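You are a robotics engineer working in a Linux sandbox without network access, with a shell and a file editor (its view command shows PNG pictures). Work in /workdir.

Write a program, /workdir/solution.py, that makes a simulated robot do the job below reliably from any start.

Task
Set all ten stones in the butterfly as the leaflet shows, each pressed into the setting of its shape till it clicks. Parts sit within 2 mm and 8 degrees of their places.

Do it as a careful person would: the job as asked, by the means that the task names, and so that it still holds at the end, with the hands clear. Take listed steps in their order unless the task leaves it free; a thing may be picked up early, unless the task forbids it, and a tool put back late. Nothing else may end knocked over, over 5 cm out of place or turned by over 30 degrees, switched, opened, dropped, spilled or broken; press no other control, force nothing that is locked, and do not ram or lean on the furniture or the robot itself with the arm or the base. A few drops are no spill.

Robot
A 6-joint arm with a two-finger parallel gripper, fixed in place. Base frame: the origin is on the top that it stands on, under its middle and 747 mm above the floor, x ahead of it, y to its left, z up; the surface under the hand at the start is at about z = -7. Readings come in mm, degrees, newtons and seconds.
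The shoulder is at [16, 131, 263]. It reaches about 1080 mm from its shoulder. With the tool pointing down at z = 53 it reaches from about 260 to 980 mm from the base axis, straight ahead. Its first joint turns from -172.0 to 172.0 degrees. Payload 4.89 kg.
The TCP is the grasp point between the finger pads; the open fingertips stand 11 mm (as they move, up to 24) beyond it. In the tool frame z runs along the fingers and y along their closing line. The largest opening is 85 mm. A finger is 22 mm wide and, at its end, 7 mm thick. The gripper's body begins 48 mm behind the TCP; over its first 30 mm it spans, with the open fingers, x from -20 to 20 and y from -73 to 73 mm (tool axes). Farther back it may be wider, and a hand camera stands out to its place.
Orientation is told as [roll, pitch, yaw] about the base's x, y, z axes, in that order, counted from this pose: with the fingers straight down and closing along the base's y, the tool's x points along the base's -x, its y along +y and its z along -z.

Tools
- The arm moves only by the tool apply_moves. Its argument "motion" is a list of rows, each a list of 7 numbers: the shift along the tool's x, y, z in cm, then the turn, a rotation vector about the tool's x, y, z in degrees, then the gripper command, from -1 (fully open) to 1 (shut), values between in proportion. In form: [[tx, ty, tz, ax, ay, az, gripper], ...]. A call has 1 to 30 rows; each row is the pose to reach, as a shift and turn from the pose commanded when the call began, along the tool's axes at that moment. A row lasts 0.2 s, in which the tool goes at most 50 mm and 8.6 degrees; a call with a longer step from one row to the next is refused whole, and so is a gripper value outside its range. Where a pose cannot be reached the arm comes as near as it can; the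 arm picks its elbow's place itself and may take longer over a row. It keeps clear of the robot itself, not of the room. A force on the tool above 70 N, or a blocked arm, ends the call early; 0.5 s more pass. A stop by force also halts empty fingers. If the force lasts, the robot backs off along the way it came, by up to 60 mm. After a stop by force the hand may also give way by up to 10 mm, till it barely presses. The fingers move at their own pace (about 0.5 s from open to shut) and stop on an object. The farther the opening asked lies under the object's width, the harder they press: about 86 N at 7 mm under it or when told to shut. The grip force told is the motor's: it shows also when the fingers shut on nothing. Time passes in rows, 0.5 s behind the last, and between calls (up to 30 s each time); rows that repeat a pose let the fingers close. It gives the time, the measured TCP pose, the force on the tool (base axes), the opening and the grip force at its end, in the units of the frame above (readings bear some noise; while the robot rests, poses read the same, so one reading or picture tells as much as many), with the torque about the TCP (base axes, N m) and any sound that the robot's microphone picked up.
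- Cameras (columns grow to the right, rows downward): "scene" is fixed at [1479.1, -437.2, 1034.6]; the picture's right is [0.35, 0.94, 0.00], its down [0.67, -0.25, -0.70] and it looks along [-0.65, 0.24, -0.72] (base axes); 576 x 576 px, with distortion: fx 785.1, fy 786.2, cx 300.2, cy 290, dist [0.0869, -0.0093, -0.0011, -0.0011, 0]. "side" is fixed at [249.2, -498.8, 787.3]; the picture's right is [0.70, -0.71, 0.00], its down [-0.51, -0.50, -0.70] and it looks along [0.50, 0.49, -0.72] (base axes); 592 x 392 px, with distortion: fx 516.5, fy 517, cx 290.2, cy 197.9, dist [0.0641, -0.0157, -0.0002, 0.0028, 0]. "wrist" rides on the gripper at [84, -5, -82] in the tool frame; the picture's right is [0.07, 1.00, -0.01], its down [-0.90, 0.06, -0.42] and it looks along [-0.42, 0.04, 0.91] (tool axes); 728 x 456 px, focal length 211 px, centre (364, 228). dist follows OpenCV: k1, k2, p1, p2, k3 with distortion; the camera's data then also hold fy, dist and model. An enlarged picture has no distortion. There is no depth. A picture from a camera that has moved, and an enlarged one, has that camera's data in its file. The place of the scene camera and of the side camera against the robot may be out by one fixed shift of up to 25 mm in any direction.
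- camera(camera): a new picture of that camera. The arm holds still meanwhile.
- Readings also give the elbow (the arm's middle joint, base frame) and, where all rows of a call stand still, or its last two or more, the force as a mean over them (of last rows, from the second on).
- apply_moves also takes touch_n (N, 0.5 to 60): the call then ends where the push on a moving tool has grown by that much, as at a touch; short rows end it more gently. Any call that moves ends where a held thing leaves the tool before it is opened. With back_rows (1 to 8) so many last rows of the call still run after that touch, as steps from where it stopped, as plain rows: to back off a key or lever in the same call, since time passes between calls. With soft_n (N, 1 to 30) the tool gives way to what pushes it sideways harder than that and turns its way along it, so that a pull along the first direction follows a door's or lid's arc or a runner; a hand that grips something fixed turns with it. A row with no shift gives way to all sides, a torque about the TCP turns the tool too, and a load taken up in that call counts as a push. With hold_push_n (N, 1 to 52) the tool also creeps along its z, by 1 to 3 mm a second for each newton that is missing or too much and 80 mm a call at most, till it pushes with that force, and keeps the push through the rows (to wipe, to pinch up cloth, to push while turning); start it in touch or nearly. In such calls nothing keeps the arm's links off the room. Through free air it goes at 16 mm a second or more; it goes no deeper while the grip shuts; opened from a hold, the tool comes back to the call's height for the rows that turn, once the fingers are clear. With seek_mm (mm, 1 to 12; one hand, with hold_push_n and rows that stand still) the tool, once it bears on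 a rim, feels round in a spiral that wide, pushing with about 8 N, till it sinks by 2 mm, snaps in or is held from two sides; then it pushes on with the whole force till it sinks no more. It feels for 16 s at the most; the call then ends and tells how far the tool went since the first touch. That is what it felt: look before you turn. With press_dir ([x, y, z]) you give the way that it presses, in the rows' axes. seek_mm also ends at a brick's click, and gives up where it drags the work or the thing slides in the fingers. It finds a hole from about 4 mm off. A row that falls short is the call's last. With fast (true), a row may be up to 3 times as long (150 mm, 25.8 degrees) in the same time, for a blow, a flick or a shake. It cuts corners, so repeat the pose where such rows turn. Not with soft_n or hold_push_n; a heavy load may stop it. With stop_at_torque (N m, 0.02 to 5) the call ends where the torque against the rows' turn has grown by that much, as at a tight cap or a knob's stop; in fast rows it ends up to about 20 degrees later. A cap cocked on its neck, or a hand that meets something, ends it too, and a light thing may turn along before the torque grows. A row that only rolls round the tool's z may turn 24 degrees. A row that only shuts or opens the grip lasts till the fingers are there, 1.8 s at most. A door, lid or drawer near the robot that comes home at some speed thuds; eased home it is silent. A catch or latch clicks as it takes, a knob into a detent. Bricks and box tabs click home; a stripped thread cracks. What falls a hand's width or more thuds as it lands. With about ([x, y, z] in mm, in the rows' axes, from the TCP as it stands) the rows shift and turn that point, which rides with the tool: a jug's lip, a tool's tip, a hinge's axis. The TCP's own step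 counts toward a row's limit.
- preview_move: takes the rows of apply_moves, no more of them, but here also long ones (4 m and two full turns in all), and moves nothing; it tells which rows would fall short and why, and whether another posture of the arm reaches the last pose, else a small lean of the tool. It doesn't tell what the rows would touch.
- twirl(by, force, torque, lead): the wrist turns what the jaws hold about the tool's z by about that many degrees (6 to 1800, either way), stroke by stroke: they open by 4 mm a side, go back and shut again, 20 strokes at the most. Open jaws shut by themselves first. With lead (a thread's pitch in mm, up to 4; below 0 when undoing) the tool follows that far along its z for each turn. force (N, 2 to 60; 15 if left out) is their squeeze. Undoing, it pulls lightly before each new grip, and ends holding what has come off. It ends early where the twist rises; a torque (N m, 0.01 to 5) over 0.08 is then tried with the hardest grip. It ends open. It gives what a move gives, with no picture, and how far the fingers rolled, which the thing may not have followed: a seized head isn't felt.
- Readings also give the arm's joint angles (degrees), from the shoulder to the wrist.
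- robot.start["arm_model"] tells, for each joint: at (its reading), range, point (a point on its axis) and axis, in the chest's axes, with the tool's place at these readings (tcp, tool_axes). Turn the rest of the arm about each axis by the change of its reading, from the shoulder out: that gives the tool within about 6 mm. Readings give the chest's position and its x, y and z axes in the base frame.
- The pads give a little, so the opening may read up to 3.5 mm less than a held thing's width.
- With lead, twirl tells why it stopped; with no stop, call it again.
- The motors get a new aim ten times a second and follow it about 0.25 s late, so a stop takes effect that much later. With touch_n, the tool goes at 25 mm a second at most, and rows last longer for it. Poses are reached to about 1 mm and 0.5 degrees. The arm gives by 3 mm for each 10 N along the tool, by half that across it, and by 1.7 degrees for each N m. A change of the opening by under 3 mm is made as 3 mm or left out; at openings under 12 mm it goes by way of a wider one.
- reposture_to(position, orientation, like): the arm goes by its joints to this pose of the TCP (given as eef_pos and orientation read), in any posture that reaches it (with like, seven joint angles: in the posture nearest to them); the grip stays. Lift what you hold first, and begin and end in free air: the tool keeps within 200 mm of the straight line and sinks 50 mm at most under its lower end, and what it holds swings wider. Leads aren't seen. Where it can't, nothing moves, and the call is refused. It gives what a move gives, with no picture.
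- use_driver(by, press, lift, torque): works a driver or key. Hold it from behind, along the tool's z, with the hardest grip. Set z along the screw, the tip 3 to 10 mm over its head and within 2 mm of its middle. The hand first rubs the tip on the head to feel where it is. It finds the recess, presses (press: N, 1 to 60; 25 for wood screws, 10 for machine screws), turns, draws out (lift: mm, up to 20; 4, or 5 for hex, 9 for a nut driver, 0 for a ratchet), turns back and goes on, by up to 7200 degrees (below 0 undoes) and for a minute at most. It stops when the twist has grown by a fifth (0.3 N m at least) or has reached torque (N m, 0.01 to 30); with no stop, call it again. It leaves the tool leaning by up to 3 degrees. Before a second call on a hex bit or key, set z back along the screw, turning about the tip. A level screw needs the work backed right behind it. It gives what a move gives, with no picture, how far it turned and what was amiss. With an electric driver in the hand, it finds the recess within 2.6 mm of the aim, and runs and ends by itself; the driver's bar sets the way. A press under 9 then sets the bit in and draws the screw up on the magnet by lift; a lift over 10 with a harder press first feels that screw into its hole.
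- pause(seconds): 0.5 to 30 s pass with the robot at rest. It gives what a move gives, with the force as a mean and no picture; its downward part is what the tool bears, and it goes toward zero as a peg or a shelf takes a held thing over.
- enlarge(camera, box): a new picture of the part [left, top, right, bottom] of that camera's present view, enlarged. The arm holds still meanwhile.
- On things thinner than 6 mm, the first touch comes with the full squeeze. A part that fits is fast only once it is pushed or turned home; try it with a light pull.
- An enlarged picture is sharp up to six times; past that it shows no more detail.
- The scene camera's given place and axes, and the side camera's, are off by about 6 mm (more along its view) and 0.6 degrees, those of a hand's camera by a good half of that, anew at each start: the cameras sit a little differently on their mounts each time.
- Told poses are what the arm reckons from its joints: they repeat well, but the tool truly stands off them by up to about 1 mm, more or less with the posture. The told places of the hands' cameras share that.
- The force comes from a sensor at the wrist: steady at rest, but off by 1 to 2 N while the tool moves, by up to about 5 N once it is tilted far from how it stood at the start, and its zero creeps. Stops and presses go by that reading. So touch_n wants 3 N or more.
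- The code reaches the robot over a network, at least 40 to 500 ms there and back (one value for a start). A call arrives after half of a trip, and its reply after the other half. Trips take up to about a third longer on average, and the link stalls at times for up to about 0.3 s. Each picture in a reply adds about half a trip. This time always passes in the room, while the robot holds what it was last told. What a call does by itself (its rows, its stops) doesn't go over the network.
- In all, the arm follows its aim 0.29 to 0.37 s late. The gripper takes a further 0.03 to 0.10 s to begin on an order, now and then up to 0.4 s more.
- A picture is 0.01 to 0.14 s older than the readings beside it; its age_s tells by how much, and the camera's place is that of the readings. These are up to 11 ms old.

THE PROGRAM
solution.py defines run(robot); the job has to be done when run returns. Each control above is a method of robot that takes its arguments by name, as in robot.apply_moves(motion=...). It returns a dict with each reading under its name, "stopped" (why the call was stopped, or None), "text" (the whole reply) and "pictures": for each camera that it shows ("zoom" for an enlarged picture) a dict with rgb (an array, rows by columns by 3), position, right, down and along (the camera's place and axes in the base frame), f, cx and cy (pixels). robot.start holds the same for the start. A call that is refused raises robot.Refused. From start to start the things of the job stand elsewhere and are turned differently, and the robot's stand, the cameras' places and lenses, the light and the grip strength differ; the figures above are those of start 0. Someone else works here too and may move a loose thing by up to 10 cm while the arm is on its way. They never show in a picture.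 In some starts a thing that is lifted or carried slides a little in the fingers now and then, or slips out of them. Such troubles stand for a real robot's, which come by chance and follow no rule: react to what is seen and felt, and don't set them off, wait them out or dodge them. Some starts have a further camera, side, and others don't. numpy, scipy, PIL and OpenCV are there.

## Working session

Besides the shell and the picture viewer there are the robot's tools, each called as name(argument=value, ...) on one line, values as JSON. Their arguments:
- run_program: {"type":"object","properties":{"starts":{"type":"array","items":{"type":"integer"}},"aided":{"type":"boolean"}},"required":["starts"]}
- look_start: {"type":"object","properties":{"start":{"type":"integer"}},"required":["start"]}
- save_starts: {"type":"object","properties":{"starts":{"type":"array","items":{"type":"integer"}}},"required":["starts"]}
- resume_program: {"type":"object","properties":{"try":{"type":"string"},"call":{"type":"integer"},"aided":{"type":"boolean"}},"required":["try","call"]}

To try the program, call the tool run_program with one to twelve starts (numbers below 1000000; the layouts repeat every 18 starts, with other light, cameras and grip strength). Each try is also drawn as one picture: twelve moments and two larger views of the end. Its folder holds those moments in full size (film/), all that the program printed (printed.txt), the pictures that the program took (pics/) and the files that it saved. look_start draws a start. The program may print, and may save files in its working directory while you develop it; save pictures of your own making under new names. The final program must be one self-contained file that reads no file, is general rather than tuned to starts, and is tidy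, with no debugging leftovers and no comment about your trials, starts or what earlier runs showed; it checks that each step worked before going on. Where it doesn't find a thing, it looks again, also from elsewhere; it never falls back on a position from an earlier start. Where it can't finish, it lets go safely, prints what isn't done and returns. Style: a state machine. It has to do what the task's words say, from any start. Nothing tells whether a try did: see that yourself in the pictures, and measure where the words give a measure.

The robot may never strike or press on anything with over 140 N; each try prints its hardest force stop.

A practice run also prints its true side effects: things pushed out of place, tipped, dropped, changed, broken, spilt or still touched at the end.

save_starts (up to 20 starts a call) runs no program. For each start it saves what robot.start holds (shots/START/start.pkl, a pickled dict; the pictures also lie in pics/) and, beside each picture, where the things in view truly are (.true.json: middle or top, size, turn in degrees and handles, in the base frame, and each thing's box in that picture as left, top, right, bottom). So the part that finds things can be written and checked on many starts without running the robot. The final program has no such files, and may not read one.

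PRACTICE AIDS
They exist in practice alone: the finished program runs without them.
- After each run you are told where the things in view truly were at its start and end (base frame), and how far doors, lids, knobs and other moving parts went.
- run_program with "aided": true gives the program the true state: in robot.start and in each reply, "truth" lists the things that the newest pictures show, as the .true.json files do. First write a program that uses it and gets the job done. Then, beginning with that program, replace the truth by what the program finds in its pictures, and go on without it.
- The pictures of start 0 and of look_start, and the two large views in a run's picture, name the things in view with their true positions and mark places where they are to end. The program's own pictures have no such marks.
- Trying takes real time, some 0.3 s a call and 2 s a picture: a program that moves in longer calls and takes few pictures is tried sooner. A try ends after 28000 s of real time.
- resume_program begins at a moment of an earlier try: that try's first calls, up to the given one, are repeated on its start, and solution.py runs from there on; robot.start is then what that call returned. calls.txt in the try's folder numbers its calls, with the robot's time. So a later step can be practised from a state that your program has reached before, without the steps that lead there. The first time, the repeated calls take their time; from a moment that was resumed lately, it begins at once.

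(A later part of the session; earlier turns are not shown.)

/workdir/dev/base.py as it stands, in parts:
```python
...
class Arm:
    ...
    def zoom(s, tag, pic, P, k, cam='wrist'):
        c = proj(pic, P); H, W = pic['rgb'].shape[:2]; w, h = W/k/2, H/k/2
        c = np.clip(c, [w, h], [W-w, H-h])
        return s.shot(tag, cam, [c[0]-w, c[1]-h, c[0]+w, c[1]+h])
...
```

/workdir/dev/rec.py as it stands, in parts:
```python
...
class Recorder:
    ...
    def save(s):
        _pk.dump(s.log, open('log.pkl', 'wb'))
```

```bash
cd /workdir && cat runs/055_start415/printed.txt | head -40; ls runs/055_start415/film; for d in runs/055_*; do echo $d $(ls $d/pics/*wrist.png | tail -1) $(ls $d/pics/*zoom.png | tail -1); done; python3 - <<'E'
import glob
from PIL import Image, ImageDraw
ds=sorted(glob.glob('runs/055_*'))
W=Image.new('RGB',(4*480,3*400))
for i,d in enumerate(ds):
    f=sorted(glob.glob(d+'/pics/*zoom.png')+glob.glob(d+'/pics/*wrist.png'))[-1]
    im=Image.open(f).convert('RGB'); im.thumbnail((480,400))
    ImageDraw.Draw(im).text((4,4),d[-3:]+' '+f.split('/')[-1],fill=(255,255,0))
    W.paste(im,((i%4)*480,(i//4)*400))
W.save('/tmp/final_montage.png')
E
```

```text
Setback: the fingers get no hold of the stone
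00_0s.png
01_32s.png
02_61s.png
03_102s.png
04_162s.png
05_231s.png
06_289s.png
07_397s.png
08_544s.png
09_712s.png
10_792s.png
11_929s.png
runs/055_start400 runs/055_start400/pics/003_wrist.png runs/055_start400/pics/557_zoom.png
runs/055_start401 runs/055_start401/pics/003_wrist.png runs/055_start401/pics/650_zoom.png
runs/055_start402 runs/055_start402/pics/003_wrist.png runs/055_start402/pics/624_zoom.png
runs/055_start403 runs/055_start403/pics/003_wrist.png runs/055_start403/pics/686_zoom.png
runs/055_start404 runs/055_start404/pics/003_wrist.png runs/055_start404/pics/470_zoom.png
runs/055_start405 runs/055_start405/pics/003_wrist.png runs/055_start405/pics/685_zoom.png
runs/055_start406 runs/055_start406/pics/003_wrist.png runs/055_start406/pics/544_zoom.png
runs/055_start412 runs/055_start412/pics/003_wrist.png runs/055_start412/pics/499_zoom.png
runs/055_start414 runs/055_start414/pics/003_wrist.png runs/055_start414/pics/616_zoom.png
runs/055_start415 runs/055_start415/pics/003_wrist.png runs/055_start415/pics/621_zoom.png
runs/055_start416 runs/055_start416/pics/003_wrist.png runs/055_start416/pics/552_zoom.png
runs/055_start417 runs/055_start417/pics/003_wrist.png runs/055_start417/pics/718_zoom.png
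```

View /tmp/final_montage.png

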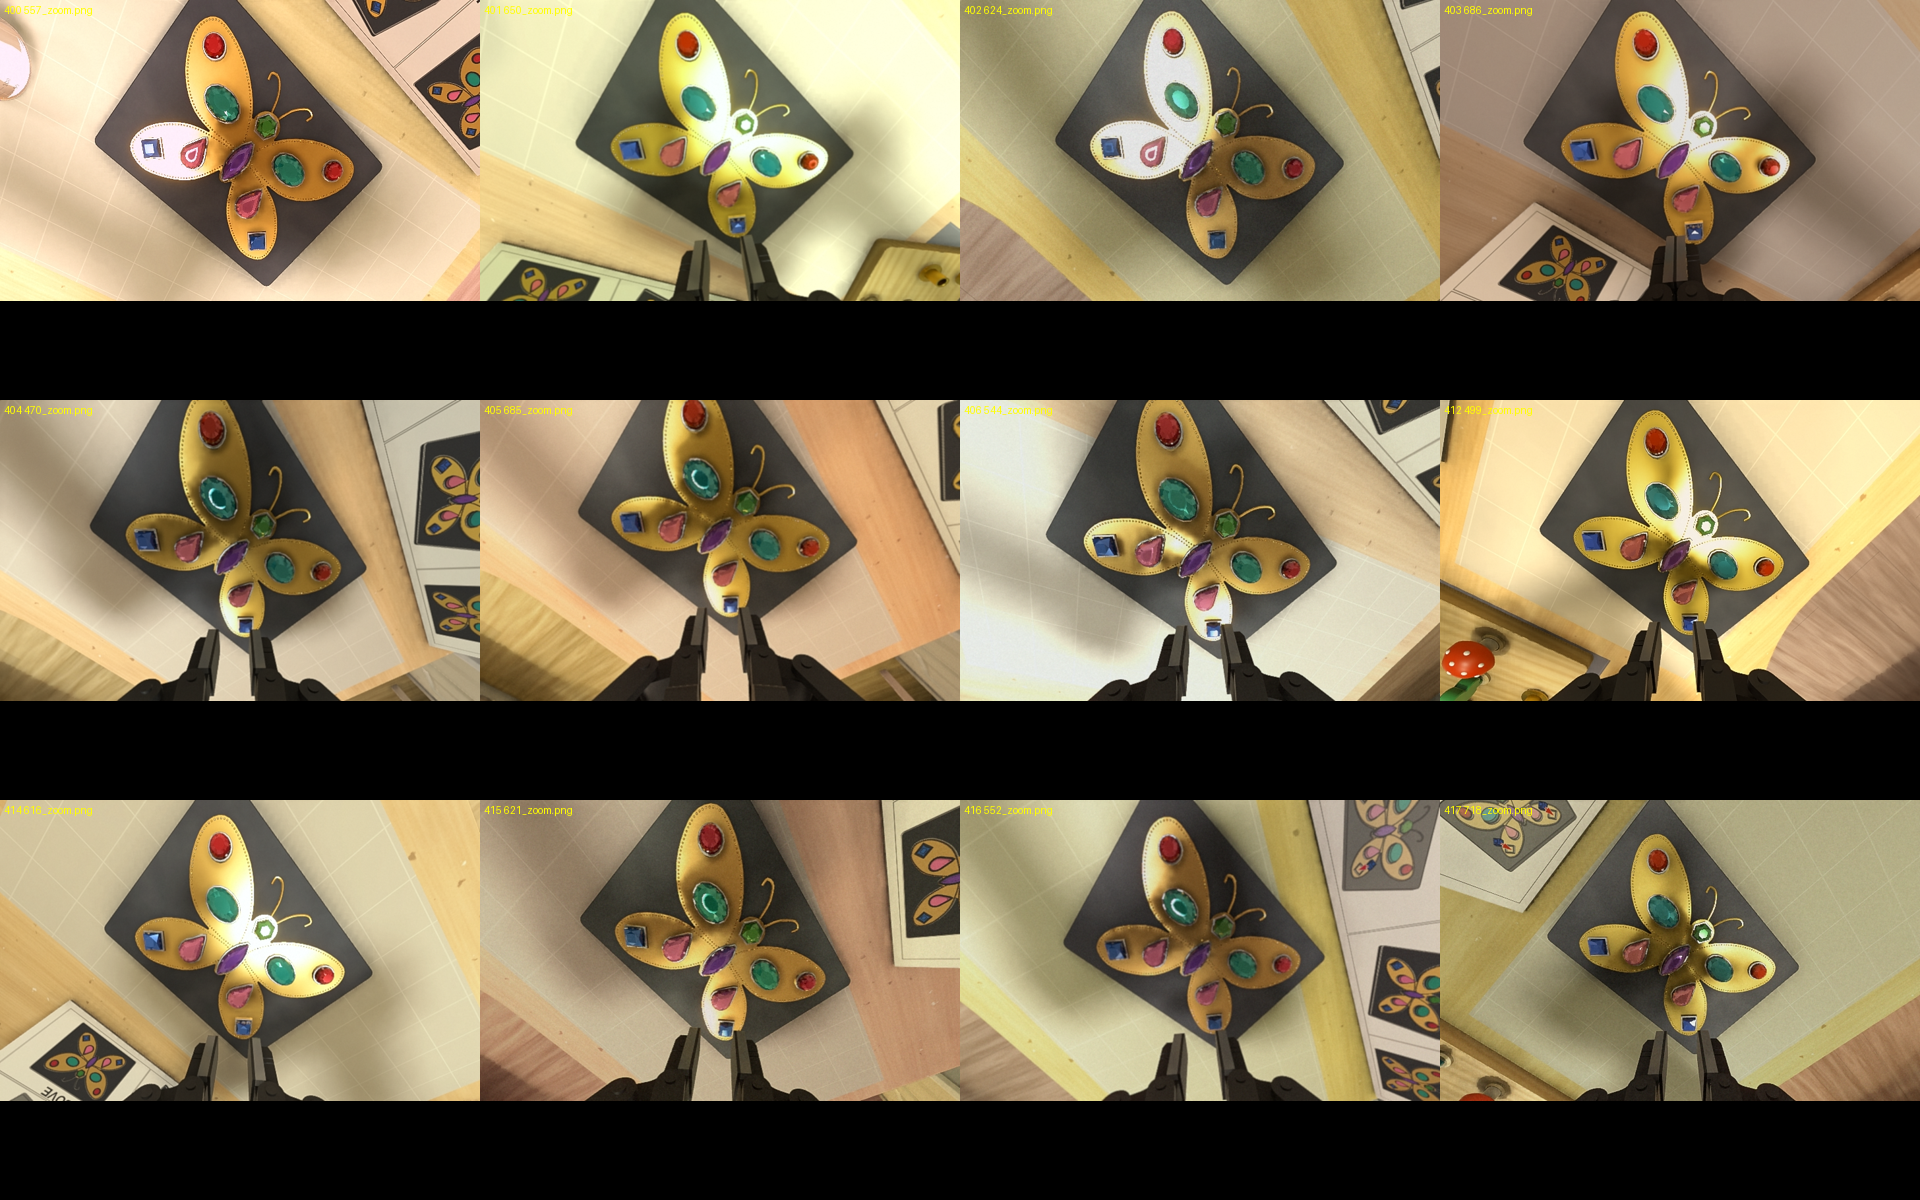

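```bash
cd /workdir && ls runs | sed 's/.*start//' | sort -n | uniq | tr '\n' ' '; echo; ls shots | sort -n | tr '\n' ' '; echo; ls shots/0 shots/0/pics; cat shots/0/pics/*scene.true.json | head -c 1500
```

```text
0 1 2 3 4 5 6 7 8 9 10 11 12 13 18 19 20 21 22 23 24 25 26 27 28 29 30 31 32 33 34 35 108 109 110 111 112 113 114 115 116 117 118 121 122 123 124 125 200 201 202 203 204 205 206 207 208 209 210 211 212 213 214 215 216 217 218 219 220 300 301 302 303 304 305 306 307 308 309 310 311 312 313 314 315 316 317 400 401 402 403 404 405 406 412 414 415 416 417 4018 50219 73120 160421 482722 905023 
0 1 2 3 4 5 6 7 8 9 10 11 12 13 14 15 16 17 18 19 20 21 22 23 24 25 26 27 28 29 30 31 32 33 34 35 36 37 38 39 40 41 42 43 44 45 46 47 48 49 50 51 52 53 54 55 56 57 58 59 60 61 62 63 64 65 66 67 68 69 70 71 73 74 75 76 77 111 
shots/0:
pics
start.pkl

shots/0/pics:
000_scene.json
000_scene.png
000_scene.true.json
000_side.json
000_side.png
000_side.true.json
000_wrist.json
000_wrist.png
000_wrist.true.json
{"time_s": 0.0, "things": [{"name": "butterfly plaque", "centre": [727.0, -20.0, 3.0], "size": [222.0, 172.0, 21.0], "yaw": -177.0, "tilt": 0, "foot_top_z": [-7.0, 14.0], "box": [305, 299, 455, 428]}, {"name": "long stone", "centre": [801.0, 130.0, 0.0], "size": [15.0, 40.0, 14.0], "yaw": -180.0, "tilt": 0, "foot_top_z": [-7.0, 7.0], "box": [467, 362, 489, 374]}, {"name": "hexagon stone", "centre": [515.0, -77.0, 0.0], "size": [18.0, 16.0, 14.0], "yaw": 95.0, "tilt": 0, "foot_top_z": [-7.0, 7.0], "box": [296, 280, 305, 290]}, {"name": "oval stone", "centre": [944.0, -179.0, 0.0], "size": [32.0, 22.0, 14.0], "yaw": -170.0, "tilt": 0, "foot_top_z": [-7.0, 7.0], "box": [330, 489, 347, 510]}, {"name": "oval stone", "centre": [564.0, -5.0, 0.0], "size": [32.0, 22.0, 14.0], "yaw":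 -10.0, "tilt": 0, "foot_top_z": [-7.0, 7.0], "box": [341, 285, 354, 301]}, {"name": "drop stone", "centre": [811.0, -174.0, 0.0], "size": [20.0, 30.0, 14.0], "yaw": 134.0, "tilt": 0, "foot_top_z": [-7.0, 7.0], "box": [300, 421, 318, 434]}, {"name": "drop stone", "centre": [500.0, 110.0, 0.0], "size": [20.0, 30.0, 14.0], "yaw": 4.0, "tilt": 0, "foot_top_z": [-7.0, 7.0], "box": [382, 250, 397, 261]}, {"name": "round stone", "centre": [441.0, -12.0, 0.0], "size": [16.0, 16.0, 14.0], "yaw": -83.0, "tilt": 0, "foot_top_z": [-7.0, 7.0], "box": [315, 246, 323, 255]}, {"name": "round stone", "centre": [706.0, -203.0, 0.0], "size": [16.0, 16.0, 14.0], "yaw": 107.0, "tilt": 0, "foot_top_z": [-7.0, 7.0], "box": [265
```

run_program(starts=[407,408,409,410,411,413,52341,187654,333338,640007])

```text
start 407: the program ran to its end; ended at 753 s after 452 calls; force stops 0; side effects: none; picture: runs/056_start407/film.png
truly, at the start (base frame, mm): butterfly plaque middle [714.0, -6.0, 7.0], turned -3.0 degrees; long stone middle [898.0, -29.0, 4.0], turned -94.0 degrees; hexagon stone middle [748.0, -139.0, 4.0], turned -83.0 degrees; oval stone middle [548.0, -99.0, 4.0], turned -114.0 degrees; oval stone middle [816.0, -149.0, 4.0], turned 8.0 degrees; drop stone middle [693.0, -175.0, 4.0], turned -48.0 degrees; drop stone middle [781.0, 115.0, 4.0], turned 176.0 degrees; round stone middle [913.0, -168.0, 4.0], turned -82.0 degrees; round stone middle [895.0, 24.0, 4.0], turned -78.0 degrees; square stone middle [663.0, -135.0, 4.0], turned -4.0 degrees; square stone middle [496.0, -136.0, 4.0], turned 16.0 degrees; lab beaker middle [447.0, 31.0, 44.0], turned -5.0 degrees; resin bottle middle [382.0, -82.0, 47.0], turned 152.0 degrees; toadstool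 figure middle [356.0, 70.0, 32.0], turned -14.0 degrees; fish figure middle [372.0, 135.0, 29.0], turned -14.0 degrees; clover figure middle [295.0, 85.0, 32.0], turned -14.0 degrees
truly, at the end (base frame, mm): butterfly plaque middle [713.0, -6.0, 7.0], turned -3.0 degrees; long stone middle [713.0, -14.0, 19.0], turned 177.0 degrees; hexagon stone middle [715.0, 24.0, 19.0], turned -62.0 degrees; oval stone middle [753.0, 10.0, 19.0], turned 177.0 degrees; oval stone middle [676.0, 14.0, 19.0], turned -3.0 degrees; drop stone middle [680.0, -31.0, 19.0], turned -4.0 degrees; drop stone middle [744.0, -34.0, 19.0], turned -3.0 degrees; round stone middle [785.0, 34.0, 19.0], turned -93.0 degrees; round stone middle [647.0, 42.0, 19.0], turned -68.0 degrees; square stone middle [649.0, -52.0, 19.0], turned -4.0 degrees; square stone middle [772.0, -59.0, 19.0], turned 87.0 degrees; leaflet middle [711.0, 271.0, 123.0], turned 4.0 degrees; lab beaker middle [447.0, 31.0, 44.0], turned -5.0 degrees; resin bottle middle [382.0, -82.0, 47.0], turned 152.0 degrees; toadstool figure middle [356.0, 70.0, 32.0], turned -14.0 degrees; fish figure middle [372.0, 135.0, 29.0], turned -14.0 degrees

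start 408: the program ran to its end; ended at 573 s after 425 calls; force stops 0; side effects: none; picture: runs/056_start408/film.png
truly, at the start (base frame, mm): butterfly plaque middle [619.0, 82.0, 8.0], turned 16.0 degrees; long stone middle [810.0, 187.0, 5.0], turned 1.0 degrees; hexagon stone middle [747.0, -19.0, 5.0], turned 103.0 degrees; oval stone middle [451.0, 164.0, 5.0], turned -172.0 degrees; oval stone middle [459.0, -7.0, 5.0], turned 85.0 degrees; drop stone middle [476.0, -109.0, 5.0], turned 2.0 degrees; drop stone middle [816.0, 31.0, 5.0], turned -78.0 degrees; round stone middle [565.0, -103.0, 5.0], turned -86.0 degrees; round stone middle [388.0, 176.0, 5.0], turned 22.0 degrees; square stone middle [423.0, 111.0, 5.0], turned 122.0 degrees; square stone middle [874.0, 30.0, 5.0], turned 126.0 degrees; candle middle [294.0, 199.0, 43.0], turned 6.0 degrees; fish figure middle [326.0, 143.0, 29.0], turned 6.0 degrees; leaflet middle [600.0, 385.0, 134.0], turned 0.0 degrees; toadstool figure middle [332.0, 80.0, 31.0], turned 6.0 degrees; star figure middle [267.0, 137.0, 34.0], turned 6.0 degrees
truly, at the end (base frame, mm): butterfly plaque middle [617.0, 82.0, 8.0], turned 16.0 degrees; long stone middle [619.0, 75.0, 21.0], turned 16.0 degrees; hexagon stone middle [609.0, 112.0, 21.0], turned 134.0 degrees; oval stone middle [574.0, 89.0, 21.0], turned -164.0 degrees; oval stone middle [650.0, 111.0, 21.0], turned 15.0 degrees; drop stone middle [656.0, 65.0, 21.0], turned 16.0 degrees; drop stone middle [593.0, 48.0, 21.0], turned 16.0 degrees; round stone middle [673.0, 145.0, 21.0], turned -97.0 degrees; round stone middle [538.0, 107.0, 21.0], turned 150.0 degrees; square stone middle [570.0, 18.0, 21.0], turned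 16.0 degrees; square stone middle [691.0, 51.0, 21.0], turned -165.0 degrees; leaflet middle [600.0, 385.0, 134.0], turned 0.0 degrees; toadstool figure middle [332.0, 80.0, 31.0], turned 6.0 degrees; fish figure middle [326.0, 143.0, 29.0], turned 6.0 degrees; clover figure middle [273.0, 74.0, 32.0], turned 6.0 degrees; candle cup middle [280.0, 11.0, 20.0], turned 6.0 degrees

start 409: the program ran to its end; ended at 783 s after 596 calls; force stops 0; side effects: none; picture: runs/056_start409/film.png
truly, at the start (base frame, mm): butterfly plaque middle [698.0, -17.0, 3.0], turned 61.0 degrees; long stone middle [645.0, 144.0, 0.0], turned -135.0 degrees; hexagon stone middle [521.0, -129.0, 0.0], turned 81.0 degrees; oval stone middle [855.0, -58.0, 0.0], turned -82.0 degrees; oval stone middle [549.0, -27.0, 0.0], turned -97.0 degrees; drop stone middle [498.0, 84.0, 0.0], turned 74.0 degrees; drop stone middle [905.0, 169.0, 0.0], turned 169.0 degrees; round stone middle [478.0, -106.0, 0.0], turned -144.0 degrees; round stone middle [896.0, -97.0, 0.0], turned -3.0 degrees; square stone middle [868.0, 24.0, 0.0], turned -144.0 degrees; square stone middle [410.0, 132.0, 0.0], turned -7.0 degrees; toadstool figure middle [344.0, 115.0, 28.0], turned 2.0 degrees; leaflet middle [671.0, 363.0, 125.0], turned -1.0 degrees; fish figure middle [341.0, 184.0, 25.0], turned 2.0 degrees; lab beaker middle [310.0, -63.0, 40.0], turned 116.0 degrees; clover figure middle [279.0, 113.0, 29.0], turned 2.0 degrees
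truly, at the end (base frame, mm): butterfly plaque middle [698.0, -17.0, 3.0], turned 61.0 degrees; long stone middle [705.0, -20.0, 15.0], turned -119.0 degrees; hexagon stone middle [670.0, -1.0, 15.0], turned 61.0 degrees; oval stone middle [662.0, -43.0, 15.0], turned -119.0 degrees; oval stone middle [701.0, 28.0, 15.0], turned -119.0 degrees; drop stone middle [706.0, -59.0, 15.0], turned 61.0 degrees; drop stone middle [738.0, -1.0, 15.0], turned 61.0 degrees; round stone middle [623.0, -57.0, 15.0], turned -140.0 degrees; round stone middle [692.0, 68.0, 15.0], turned -7.0 degrees; square stone middle [712.0, -97.0, 15.0], turned 151.0 degrees; square stone middle [773.0, 15.0, 15.0], turned -29.0 degrees; leaflet middle [671.0, 363.0, 125.0], turned -1.0 degrees; toadstool figure middle [344.0, 115.0, 28.0], turned 2.0 degrees
Setback: the long stone is not where it was

start 410: the program ran to its end; ended at 826 s after 523 calls; force stops 0; side effects: none; picture: runs/056_start410/film.png
truly, at the start (base frame, mm): butterfly plaque middle [630.0, 127.0, 6.0], turned 11.0 degrees; long stone middle [641.0, -64.0, 2.0], turned 136.0 degrees; hexagon stone middle [700.0, -59.0, 2.0], turned -12.0 degrees; oval stone middle [871.0, 131.0, 2.0], turned -151.0 degrees; oval stone middle [434.0, -82.0, 2.0], turned -50.0 degrees; drop stone middle [470.0, 183.0, 2.0], turned -23.0 degrees; drop stone middle [780.0, 46.0, 2.0], turned 154.0 degrees; round stone middle [371.0, 158.0, 2.0], turned -84.0 degrees; round stone middle [478.0, -86.0, 2.0], turned 87.0 degrees; square stone middle [528.0, -50.0, 2.0], turned 146.0 degrees; square stone middle [415.0, 212.0, 2.0], turned 18.0 degrees; resin bottle middle [285.0, -48.0, 45.0], turned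 -8.0 degrees
truly, at the end (base frame, mm): butterfly plaque middle [630.0, 126.0, 6.0], turned 11.0 degrees; long stone middle [632.0, 117.0, 19.0], turned -169.0 degrees; hexagon stone middle [624.0, 159.0, 19.0], turned 12.0 degrees; oval stone middle [669.0, 154.0, 19.0], turned -169.0 degrees; oval stone middle [584.0, 137.0, 19.0], turned -169.0 degrees; drop stone middle [600.0, 90.0, 19.0], turned 11.0 degrees; drop stone middle [671.0, 104.0, 19.0], turned 9.0 degrees; round stone middle [697.0, 189.0, 19.0], turned -35.0 degrees; round stone middle [545.0, 160.0, 19.0], turned 121.0 degrees; square stone middle [708.0, 85.0, 19.0], turned -168.0 degrees; square stone middle [573.0, 59.0, 19.0], turned -169.0 degrees; leaflet middle [677.0, 376.0, 121.0], turned 6.0 degrees; toadstool figure middle [294.0, 160.0, 29.0], turned -2.0 degrees; fish figure middle [296.0, 225.0, 26.0], turned -2.0 degrees; resin bottle middle [285.0, -48.0, 45.0], turned -8.0 degrees

start 411: the program ran to its end; ended at 707 s after 416 calls; force stops 0; side effects: none; picture: runs/056_start411/film.png
truly, at the start (base frame, mm): butterfly plaque middle [584.0, 105.0, 2.0], turned -7.0 degrees; long stone middle [830.0, 118.0, -1.0], turned 143.0 degrees; hexagon stone middle [801.0, -19.0, -1.0], turned 178.0 degrees; oval stone middle [395.0, 170.0, -1.0], turned -4.0 degrees; oval stone middle [342.0, -63.0, -1.0], turned -80.0 degrees; drop stone middle [426.0, 106.0, -1.0], turned 180.0 degrees; drop stone middle [664.0, -100.0, -1.0], turned -26.0 degrees; round stone middle [905.0, 222.0, -1.0], turned 88.0 degrees; round stone middle [675.0, -27.0, -1.0], turned -164.0 degrees; square stone middle [551.0, -16.0, -1.0], turned 69.0 degrees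; square stone middle [507.0, -104.0, -1.0], turned -74.0 degrees; resin bottle middle [304.0, -176.0, 42.0], turned 109.0 degrees
truly, at the end (base frame, mm): butterfly plaque middle [584.0, 105.0, 2.0], turned -7.0 degrees; long stone middle [583.0, 97.0, 15.0], turned 173.0 degrees; hexagon stone middle [587.0, 137.0, 15.0], turned 175.0 degrees; oval stone middle [546.0, 129.0, 15.0], turned -6.0 degrees; oval stone middle [626.0, 119.0, 15.0], turned -7.0 degrees; drop stone middle [547.0, 82.0, 15.0], turned -7.0 degrees; drop stone middle [614.0, 74.0, 15.0], turned -6.0 degrees; round stone middle [660.0, 143.0, 15.0], turned 84.0 degrees; round stone middle [518.0, 160.0, 15.0], turned -141.0 degrees; square stone middle [514.0, 62.0, 15.0], turned 83.0 degrees; square stone middle [641.0, 47.0, 15.0], turned -6.0 degrees; leaflet middle [589.0, 394.0, 134.0], turned 5.0 degrees; toadstool figure middle [310.0, 161.0, 25.0], turned 8.0 degrees; fish figure middle [301.0, 223.0, 22.0], turned 8.0 degrees; candle cup middle [261.0, 92.0, 14.0], turned 8.0 degrees; clover figure middle [252.0, 153.0, 25.0], turned 8.0 degrees
truly, parts that move: light switch rocker turns from -7 (shut) to 7 (open) degrees: 7 at the start, 7 to 7 on the way, 7 at the end

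start 413: the program ran to its end; ended at 656 s after 538 calls; force stops 0; side effects: none; picture: runs/056_start413/film.png
truly, at the start (base frame, mm): butterfly plaque middle [660.0, 35.0, 5.0], turned 6.0 degrees; long stone middle [909.0, 100.0, 1.0], turned -20.0 degrees; hexagon stone middle [811.0, 63.0, 1.0], turned -2.0 degrees; oval stone middle [437.0, -103.0, 1.0], turned -143.0 degrees; oval stone middle [632.0, -146.0, 1.0], turned -4.0 degrees; drop stone middle [862.0, 57.0, 1.0], turned 110.0 degrees; drop stone middle [889.0, -21.0, 1.0], turned 52.0 degrees; round stone middle [524.0, -151.0, 1.0], turned 59.0 degrees; round stone middle [431.0, 17.0, 1.0], turned 171.0 degrees; square stone middle [954.0, -88.0, 1.0], turned -94.0 degrees; square stone middle [707.0, -79.0, 1.0], turned -42.0 degrees; toadstool figure middle [344.0, 55.0, 30.0], turned -10.0 degrees; fish figure middle [355.0, 125.0, 27.0], turned -10.0 degrees; leaflet middle [613.0, 307.0, 125.0], turned 10.0 degrees; candle middle [338.0, 195.0, 43.0], turned -10.0 degrees; clover figure middle [278.0, 67.0, 31.0], turned -10.0 degrees
truly, at the end (base frame, mm): butterfly plaque middle [660.0, 36.0, 5.0], turned 6.0 degrees; long stone middle [661.0, 27.0, 18.0], turned 6.0 degrees; hexagon stone middle [657.0, 69.0, 18.0], turned 66.0 degrees; oval stone middle [701.0, 60.0, 18.0], turned 6.0 degrees; oval stone middle [615.0, 51.0, 18.0], turned 5.0 degrees; drop stone middle [627.0, 3.0, 18.0], turned 6.0 degrees; drop stone middle [698.0, 10.0, 18.0], turned 6.0 degrees; round stone middle [732.0, 92.0, 18.0], turned 50.0 degrees; round stone middle [579.0, 77.0, 18.0], turned -179.0 degrees; square stone middle [733.0, -12.0, 18.0], turned -85.0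 degrees; square stone middle [597.0, -26.0, 18.0], turned -85.0 degrees; leaflet middle [613.0, 307.0, 125.0], turned 10.0 degrees

start 52341: the program ran to its end; ended at 1060 s after 820 calls; force stops 0; side effects: none; picture: runs/056_start52341/film.png
truly, at the start (base frame, mm): butterfly plaque middle [584.0, 105.0, 2.0], turned -7.0 degrees; long stone middle [830.0, 118.0, -1.0], turned 143.0 degrees; hexagon stone middle [801.0, -19.0, -1.0], turned 178.0 degrees; oval stone middle [395.0, 170.0, -1.0], turned -4.0 degrees; oval stone middle [342.0, -63.0, -1.0], turned -80.0 degrees; drop stone middle [426.0, 106.0, -1.0], turned 180.0 degrees; drop stone middle [664.0, -100.0, -1.0], turned -26.0 degrees; round stone middle [905.0, 222.0, -1.0], turned 88.0 degrees; round stone middle [675.0, -27.0, -1.0], turned -164.0 degrees; square stone middle [551.0, -16.0, -1.0], turned 69.0 degrees; square stone middle [507.0, -104.0, -1.0], turned -74.0 degrees; resin bottle middle [304.0, -176.0, 42.0], turned 109.0 degrees
truly, at the end (base frame, mm): butterfly plaque middle [584.0, 105.0, 2.0], turned -7.0 degrees; long stone middle [583.0, 97.0, 15.0], turned 174.0 degrees; hexagon stone middle [588.0, 137.0, 15.0], turned 173.0 degrees; oval stone middle [546.0, 128.0, 15.0], turned -6.0 degrees; oval stone middle [627.0, 119.0, 15.0], turned -6.0 degrees; drop stone middle [548.0, 82.0, 15.0], turned -7.0 degrees; drop stone middle [615.0, 74.0, 15.0], turned -7.0 degrees; round stone middle [661.0, 143.0, 15.0], turned 83.0 degrees; round stone middle [518.0, 159.0, 15.0], turned -163.0 degrees; square stone middle [515.0, 62.0, 15.0], turned -7.0 degrees; square stone middle [642.0, 47.0, 15.0], turned -8.0 degrees; leaflet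 middle [589.0, 394.0, 134.0], turned 5.0 degrees; toadstool figure middle [310.0, 161.0, 25.0], turned 8.0 degrees
Setback: stopped in row 3: the held thing left the tool; the commanded pose is now the measured one
Setback: the oval stone is not where it was

start 187654: the program ran to its end; ended at 609 s after 426 calls; force stops 0; side effects: none; picture: runs/056_start187654/film.png
truly, at the start (base frame, mm): butterfly plaque middle [666.0, 141.0, 1.0], turned -12.0 degrees; long stone middle [414.0, -35.0, -2.0], turned 141.0 degrees; hexagon stone middle [924.0, -49.0, -2.0], turned -162.0 degrees; oval stone middle [846.0, 186.0, -2.0], turned -147.0 degrees; oval stone middle [732.0, -79.0, -2.0], turned -88.0 degrees; drop stone middle [678.0, -66.0, -2.0], turned -150.0 degrees; drop stone middle [616.0, 7.0, -2.0], turned -30.0 degrees; round stone middle [420.0, 312.0, -2.0], turned -168.0 degrees; round stone middle [491.0, 215.0, -2.0], turned -10.0 degrees; square stone middle [522.0, -5.0, -2.0], turned 45.0 degrees; square stone middle [875.0, 87.0, -2.0], turned 5.0 degrees
truly, at the end (base frame, mm): butterfly plaque middle [666.0, 141.0, 1.0], turned -12.0 degrees; long stone middle [665.0, 133.0, 15.0], turned 168.0 degrees; hexagon stone middle [673.0, 175.0, 15.0], turned -131.0 degrees; oval stone middle [627.0, 170.0, 15.0], turned -12.0 degrees; oval stone middle [714.0, 152.0, 15.0], turned 168.0 degrees; drop stone middle [696.0, 104.0, 15.0], turned -13.0 degrees; drop stone middle [624.0, 119.0, 15.0], turned -12.0 degrees; round stone middle [753.0, 174.0, 15.0], turned 167.0 degrees; round stone middle [600.0, 207.0, 15.0], turned 170.0 degrees; square stone middle [723.0, 72.0, 15.0], turned -103.0 degrees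; square stone middle [586.0, 101.0, 15.0], turned -12.0 degrees; leaflet middle [701.0, 387.0, 128.0], turned -10.0 degrees; lab beaker middle [422.0, 96.0, 38.0], turned 70.0 degrees; fish figure middle [321.0, 185.0, 23.0], turned -1.0 degrees; toadstool figure middle [320.0, 116.0, 26.0], turned -1.0 degrees; candle middle [295.0, 250.0, 38.0], turned -1.0 degrees

start 333338: the program ran to its end; ended at 680 s after 487 calls; force stops 0; side effects: none; picture: runs/056_start333338/film.png
truly, at the start (base frame, mm): butterfly plaque middle [630.0, 127.0, 6.0], turned 11.0 degrees; long stone middle [641.0, -64.0, 2.0], turned 136.0 degrees; hexagon stone middle [700.0, -59.0, 2.0], turned -12.0 degrees; oval stone middle [871.0, 131.0, 2.0], turned -151.0 degrees; oval stone middle [434.0, -82.0, 2.0], turned -50.0 degrees; drop stone middle [470.0, 183.0, 2.0], turned -23.0 degrees; drop stone middle [780.0, 46.0, 2.0], turned 154.0 degrees; round stone middle [371.0, 158.0, 2.0], turned -84.0 degrees; round stone middle [478.0, -86.0, 2.0], turned 87.0 degrees; square stone middle [528.0, -50.0, 2.0], turned 146.0 degrees; square stone middle [415.0, 212.0, 2.0], turned 18.0 degrees; candle middle [272.0, 288.0, 40.0], turned -2.0 degrees; candle middle [202.0, 291.0, 40.0], turned -2.0 degrees; lab beaker middle [319.0, 477.0, 42.0], turned 147.0 degrees; fish figure middle [296.0, 225.0, 26.0], turned -2.0 degrees; star figure middle [235.0, 228.0, 31.0], turned -2.0 degrees
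truly, at the end (base frame, mm): butterfly plaque middle [696.0, 167.0, 6.0], turned 11.0 degrees; long stone middle [698.0, 158.0, 19.0], turned -169.0 degrees; hexagon stone middle [689.0, 200.0, 19.0], turned 11.0 degrees; oval stone middle [650.0, 178.0, 19.0], turned -169.0 degrees; oval stone middle [735.0, 195.0, 19.0], turned 12.0 degrees; drop stone middle [737.0, 145.0, 19.0], turned 11.0 degrees; drop stone middle [667.0, 131.0, 19.0], turned 12.0 degrees; round stone middle [762.0, 231.0, 19.0], turned -11.0 degrees; round stone middle [610.0, 200.0, 19.0], turned 120.0 degrees; square stone middle [640.0, 99.0, 19.0], turned 101.0 degrees; square stone middle [774.0, 127.0, 19.0], turned 12.0 degrees; leaflet middle [677.0, 376.0, 121.0], turned 6.0 degrees; toadstool figure middle [294.0, 160.0, 29.0], turned -2.0 degrees; fish figure middle [296.0, 225.0, 26.0], turned -2.0 degrees; candle middle [272.0, 288.0, 40.0], turned -2.0 degrees
Setback: the plaque is not where it was

start 640007: the program ran to its end; ended at 927 s after 624 calls; force stops 0; side effects: none; picture: runs/056_start640007/film.png
truly, at the start (base frame, mm): butterfly plaque middle [660.0, 35.0, 5.0], turned 6.0 degrees; long stone middle [909.0, 100.0, 1.0], turned -20.0 degrees; hexagon stone middle [811.0, 63.0, 1.0], turned -2.0 degrees; oval stone middle [437.0, -103.0, 1.0], turned -143.0 degrees; oval stone middle [632.0, -146.0, 1.0], turned -4.0 degrees; drop stone middle [862.0, 57.0, 1.0], turned 110.0 degrees; drop stone middle [889.0, -21.0, 1.0], turned 52.0 degrees; round stone middle [524.0, -151.0, 1.0], turned 59.0 degrees; round stone middle [431.0, 17.0, 1.0], turned 171.0 degrees; square stone middle [954.0, -88.0, 1.0], turned -94.0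 degrees; square stone middle [707.0, -79.0, 1.0], turned -42.0 degrees; candle middle [338.0, 195.0, 43.0], turned -10.0 degrees; candle middle [265.0, 208.0, 43.0], turned -10.0 degrees; star figure middle [290.0, 136.0, 33.0], turned -10.0 degrees; fish figure middle [355.0, 125.0, 27.0], turned -10.0 degrees; number two middle [226.0, 147.0, 35.0], turned -10.0 degrees
truly, at the end (base frame, mm): butterfly plaque middle [660.0, 35.0, 5.0], turned 6.0 degrees; long stone middle [661.0, 27.0, 18.0], turned 6.0 degrees; hexagon stone middle [657.0, 69.0, 18.0], turned 5.0 degrees; oval stone middle [701.0, 59.0, 18.0], turned -174.0 degrees; oval stone middle [615.0, 51.0, 18.0], turned -175.0 degrees; drop stone middle [627.0, 2.0, 18.0], turned 5.0 degrees; drop stone middle [699.0, 9.0, 18.0], turned 6.0 degrees; round stone middle [732.0, 92.0, 18.0], turned 28.0 degrees; round stone middle [579.0, 77.0, 18.0], turned -172.0 degrees; square stone middle [734.0, -13.0, 18.0], turned -84.0 degrees; square stone middle [597.0, -26.0, 18.0], turned -84.0 degrees; leaflet middle [613.0, 307.0, 125.0], turned 10.0 degrees
Setback: stopped in row 7: the held thing left the tool; the commanded pose is now the measured one
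```

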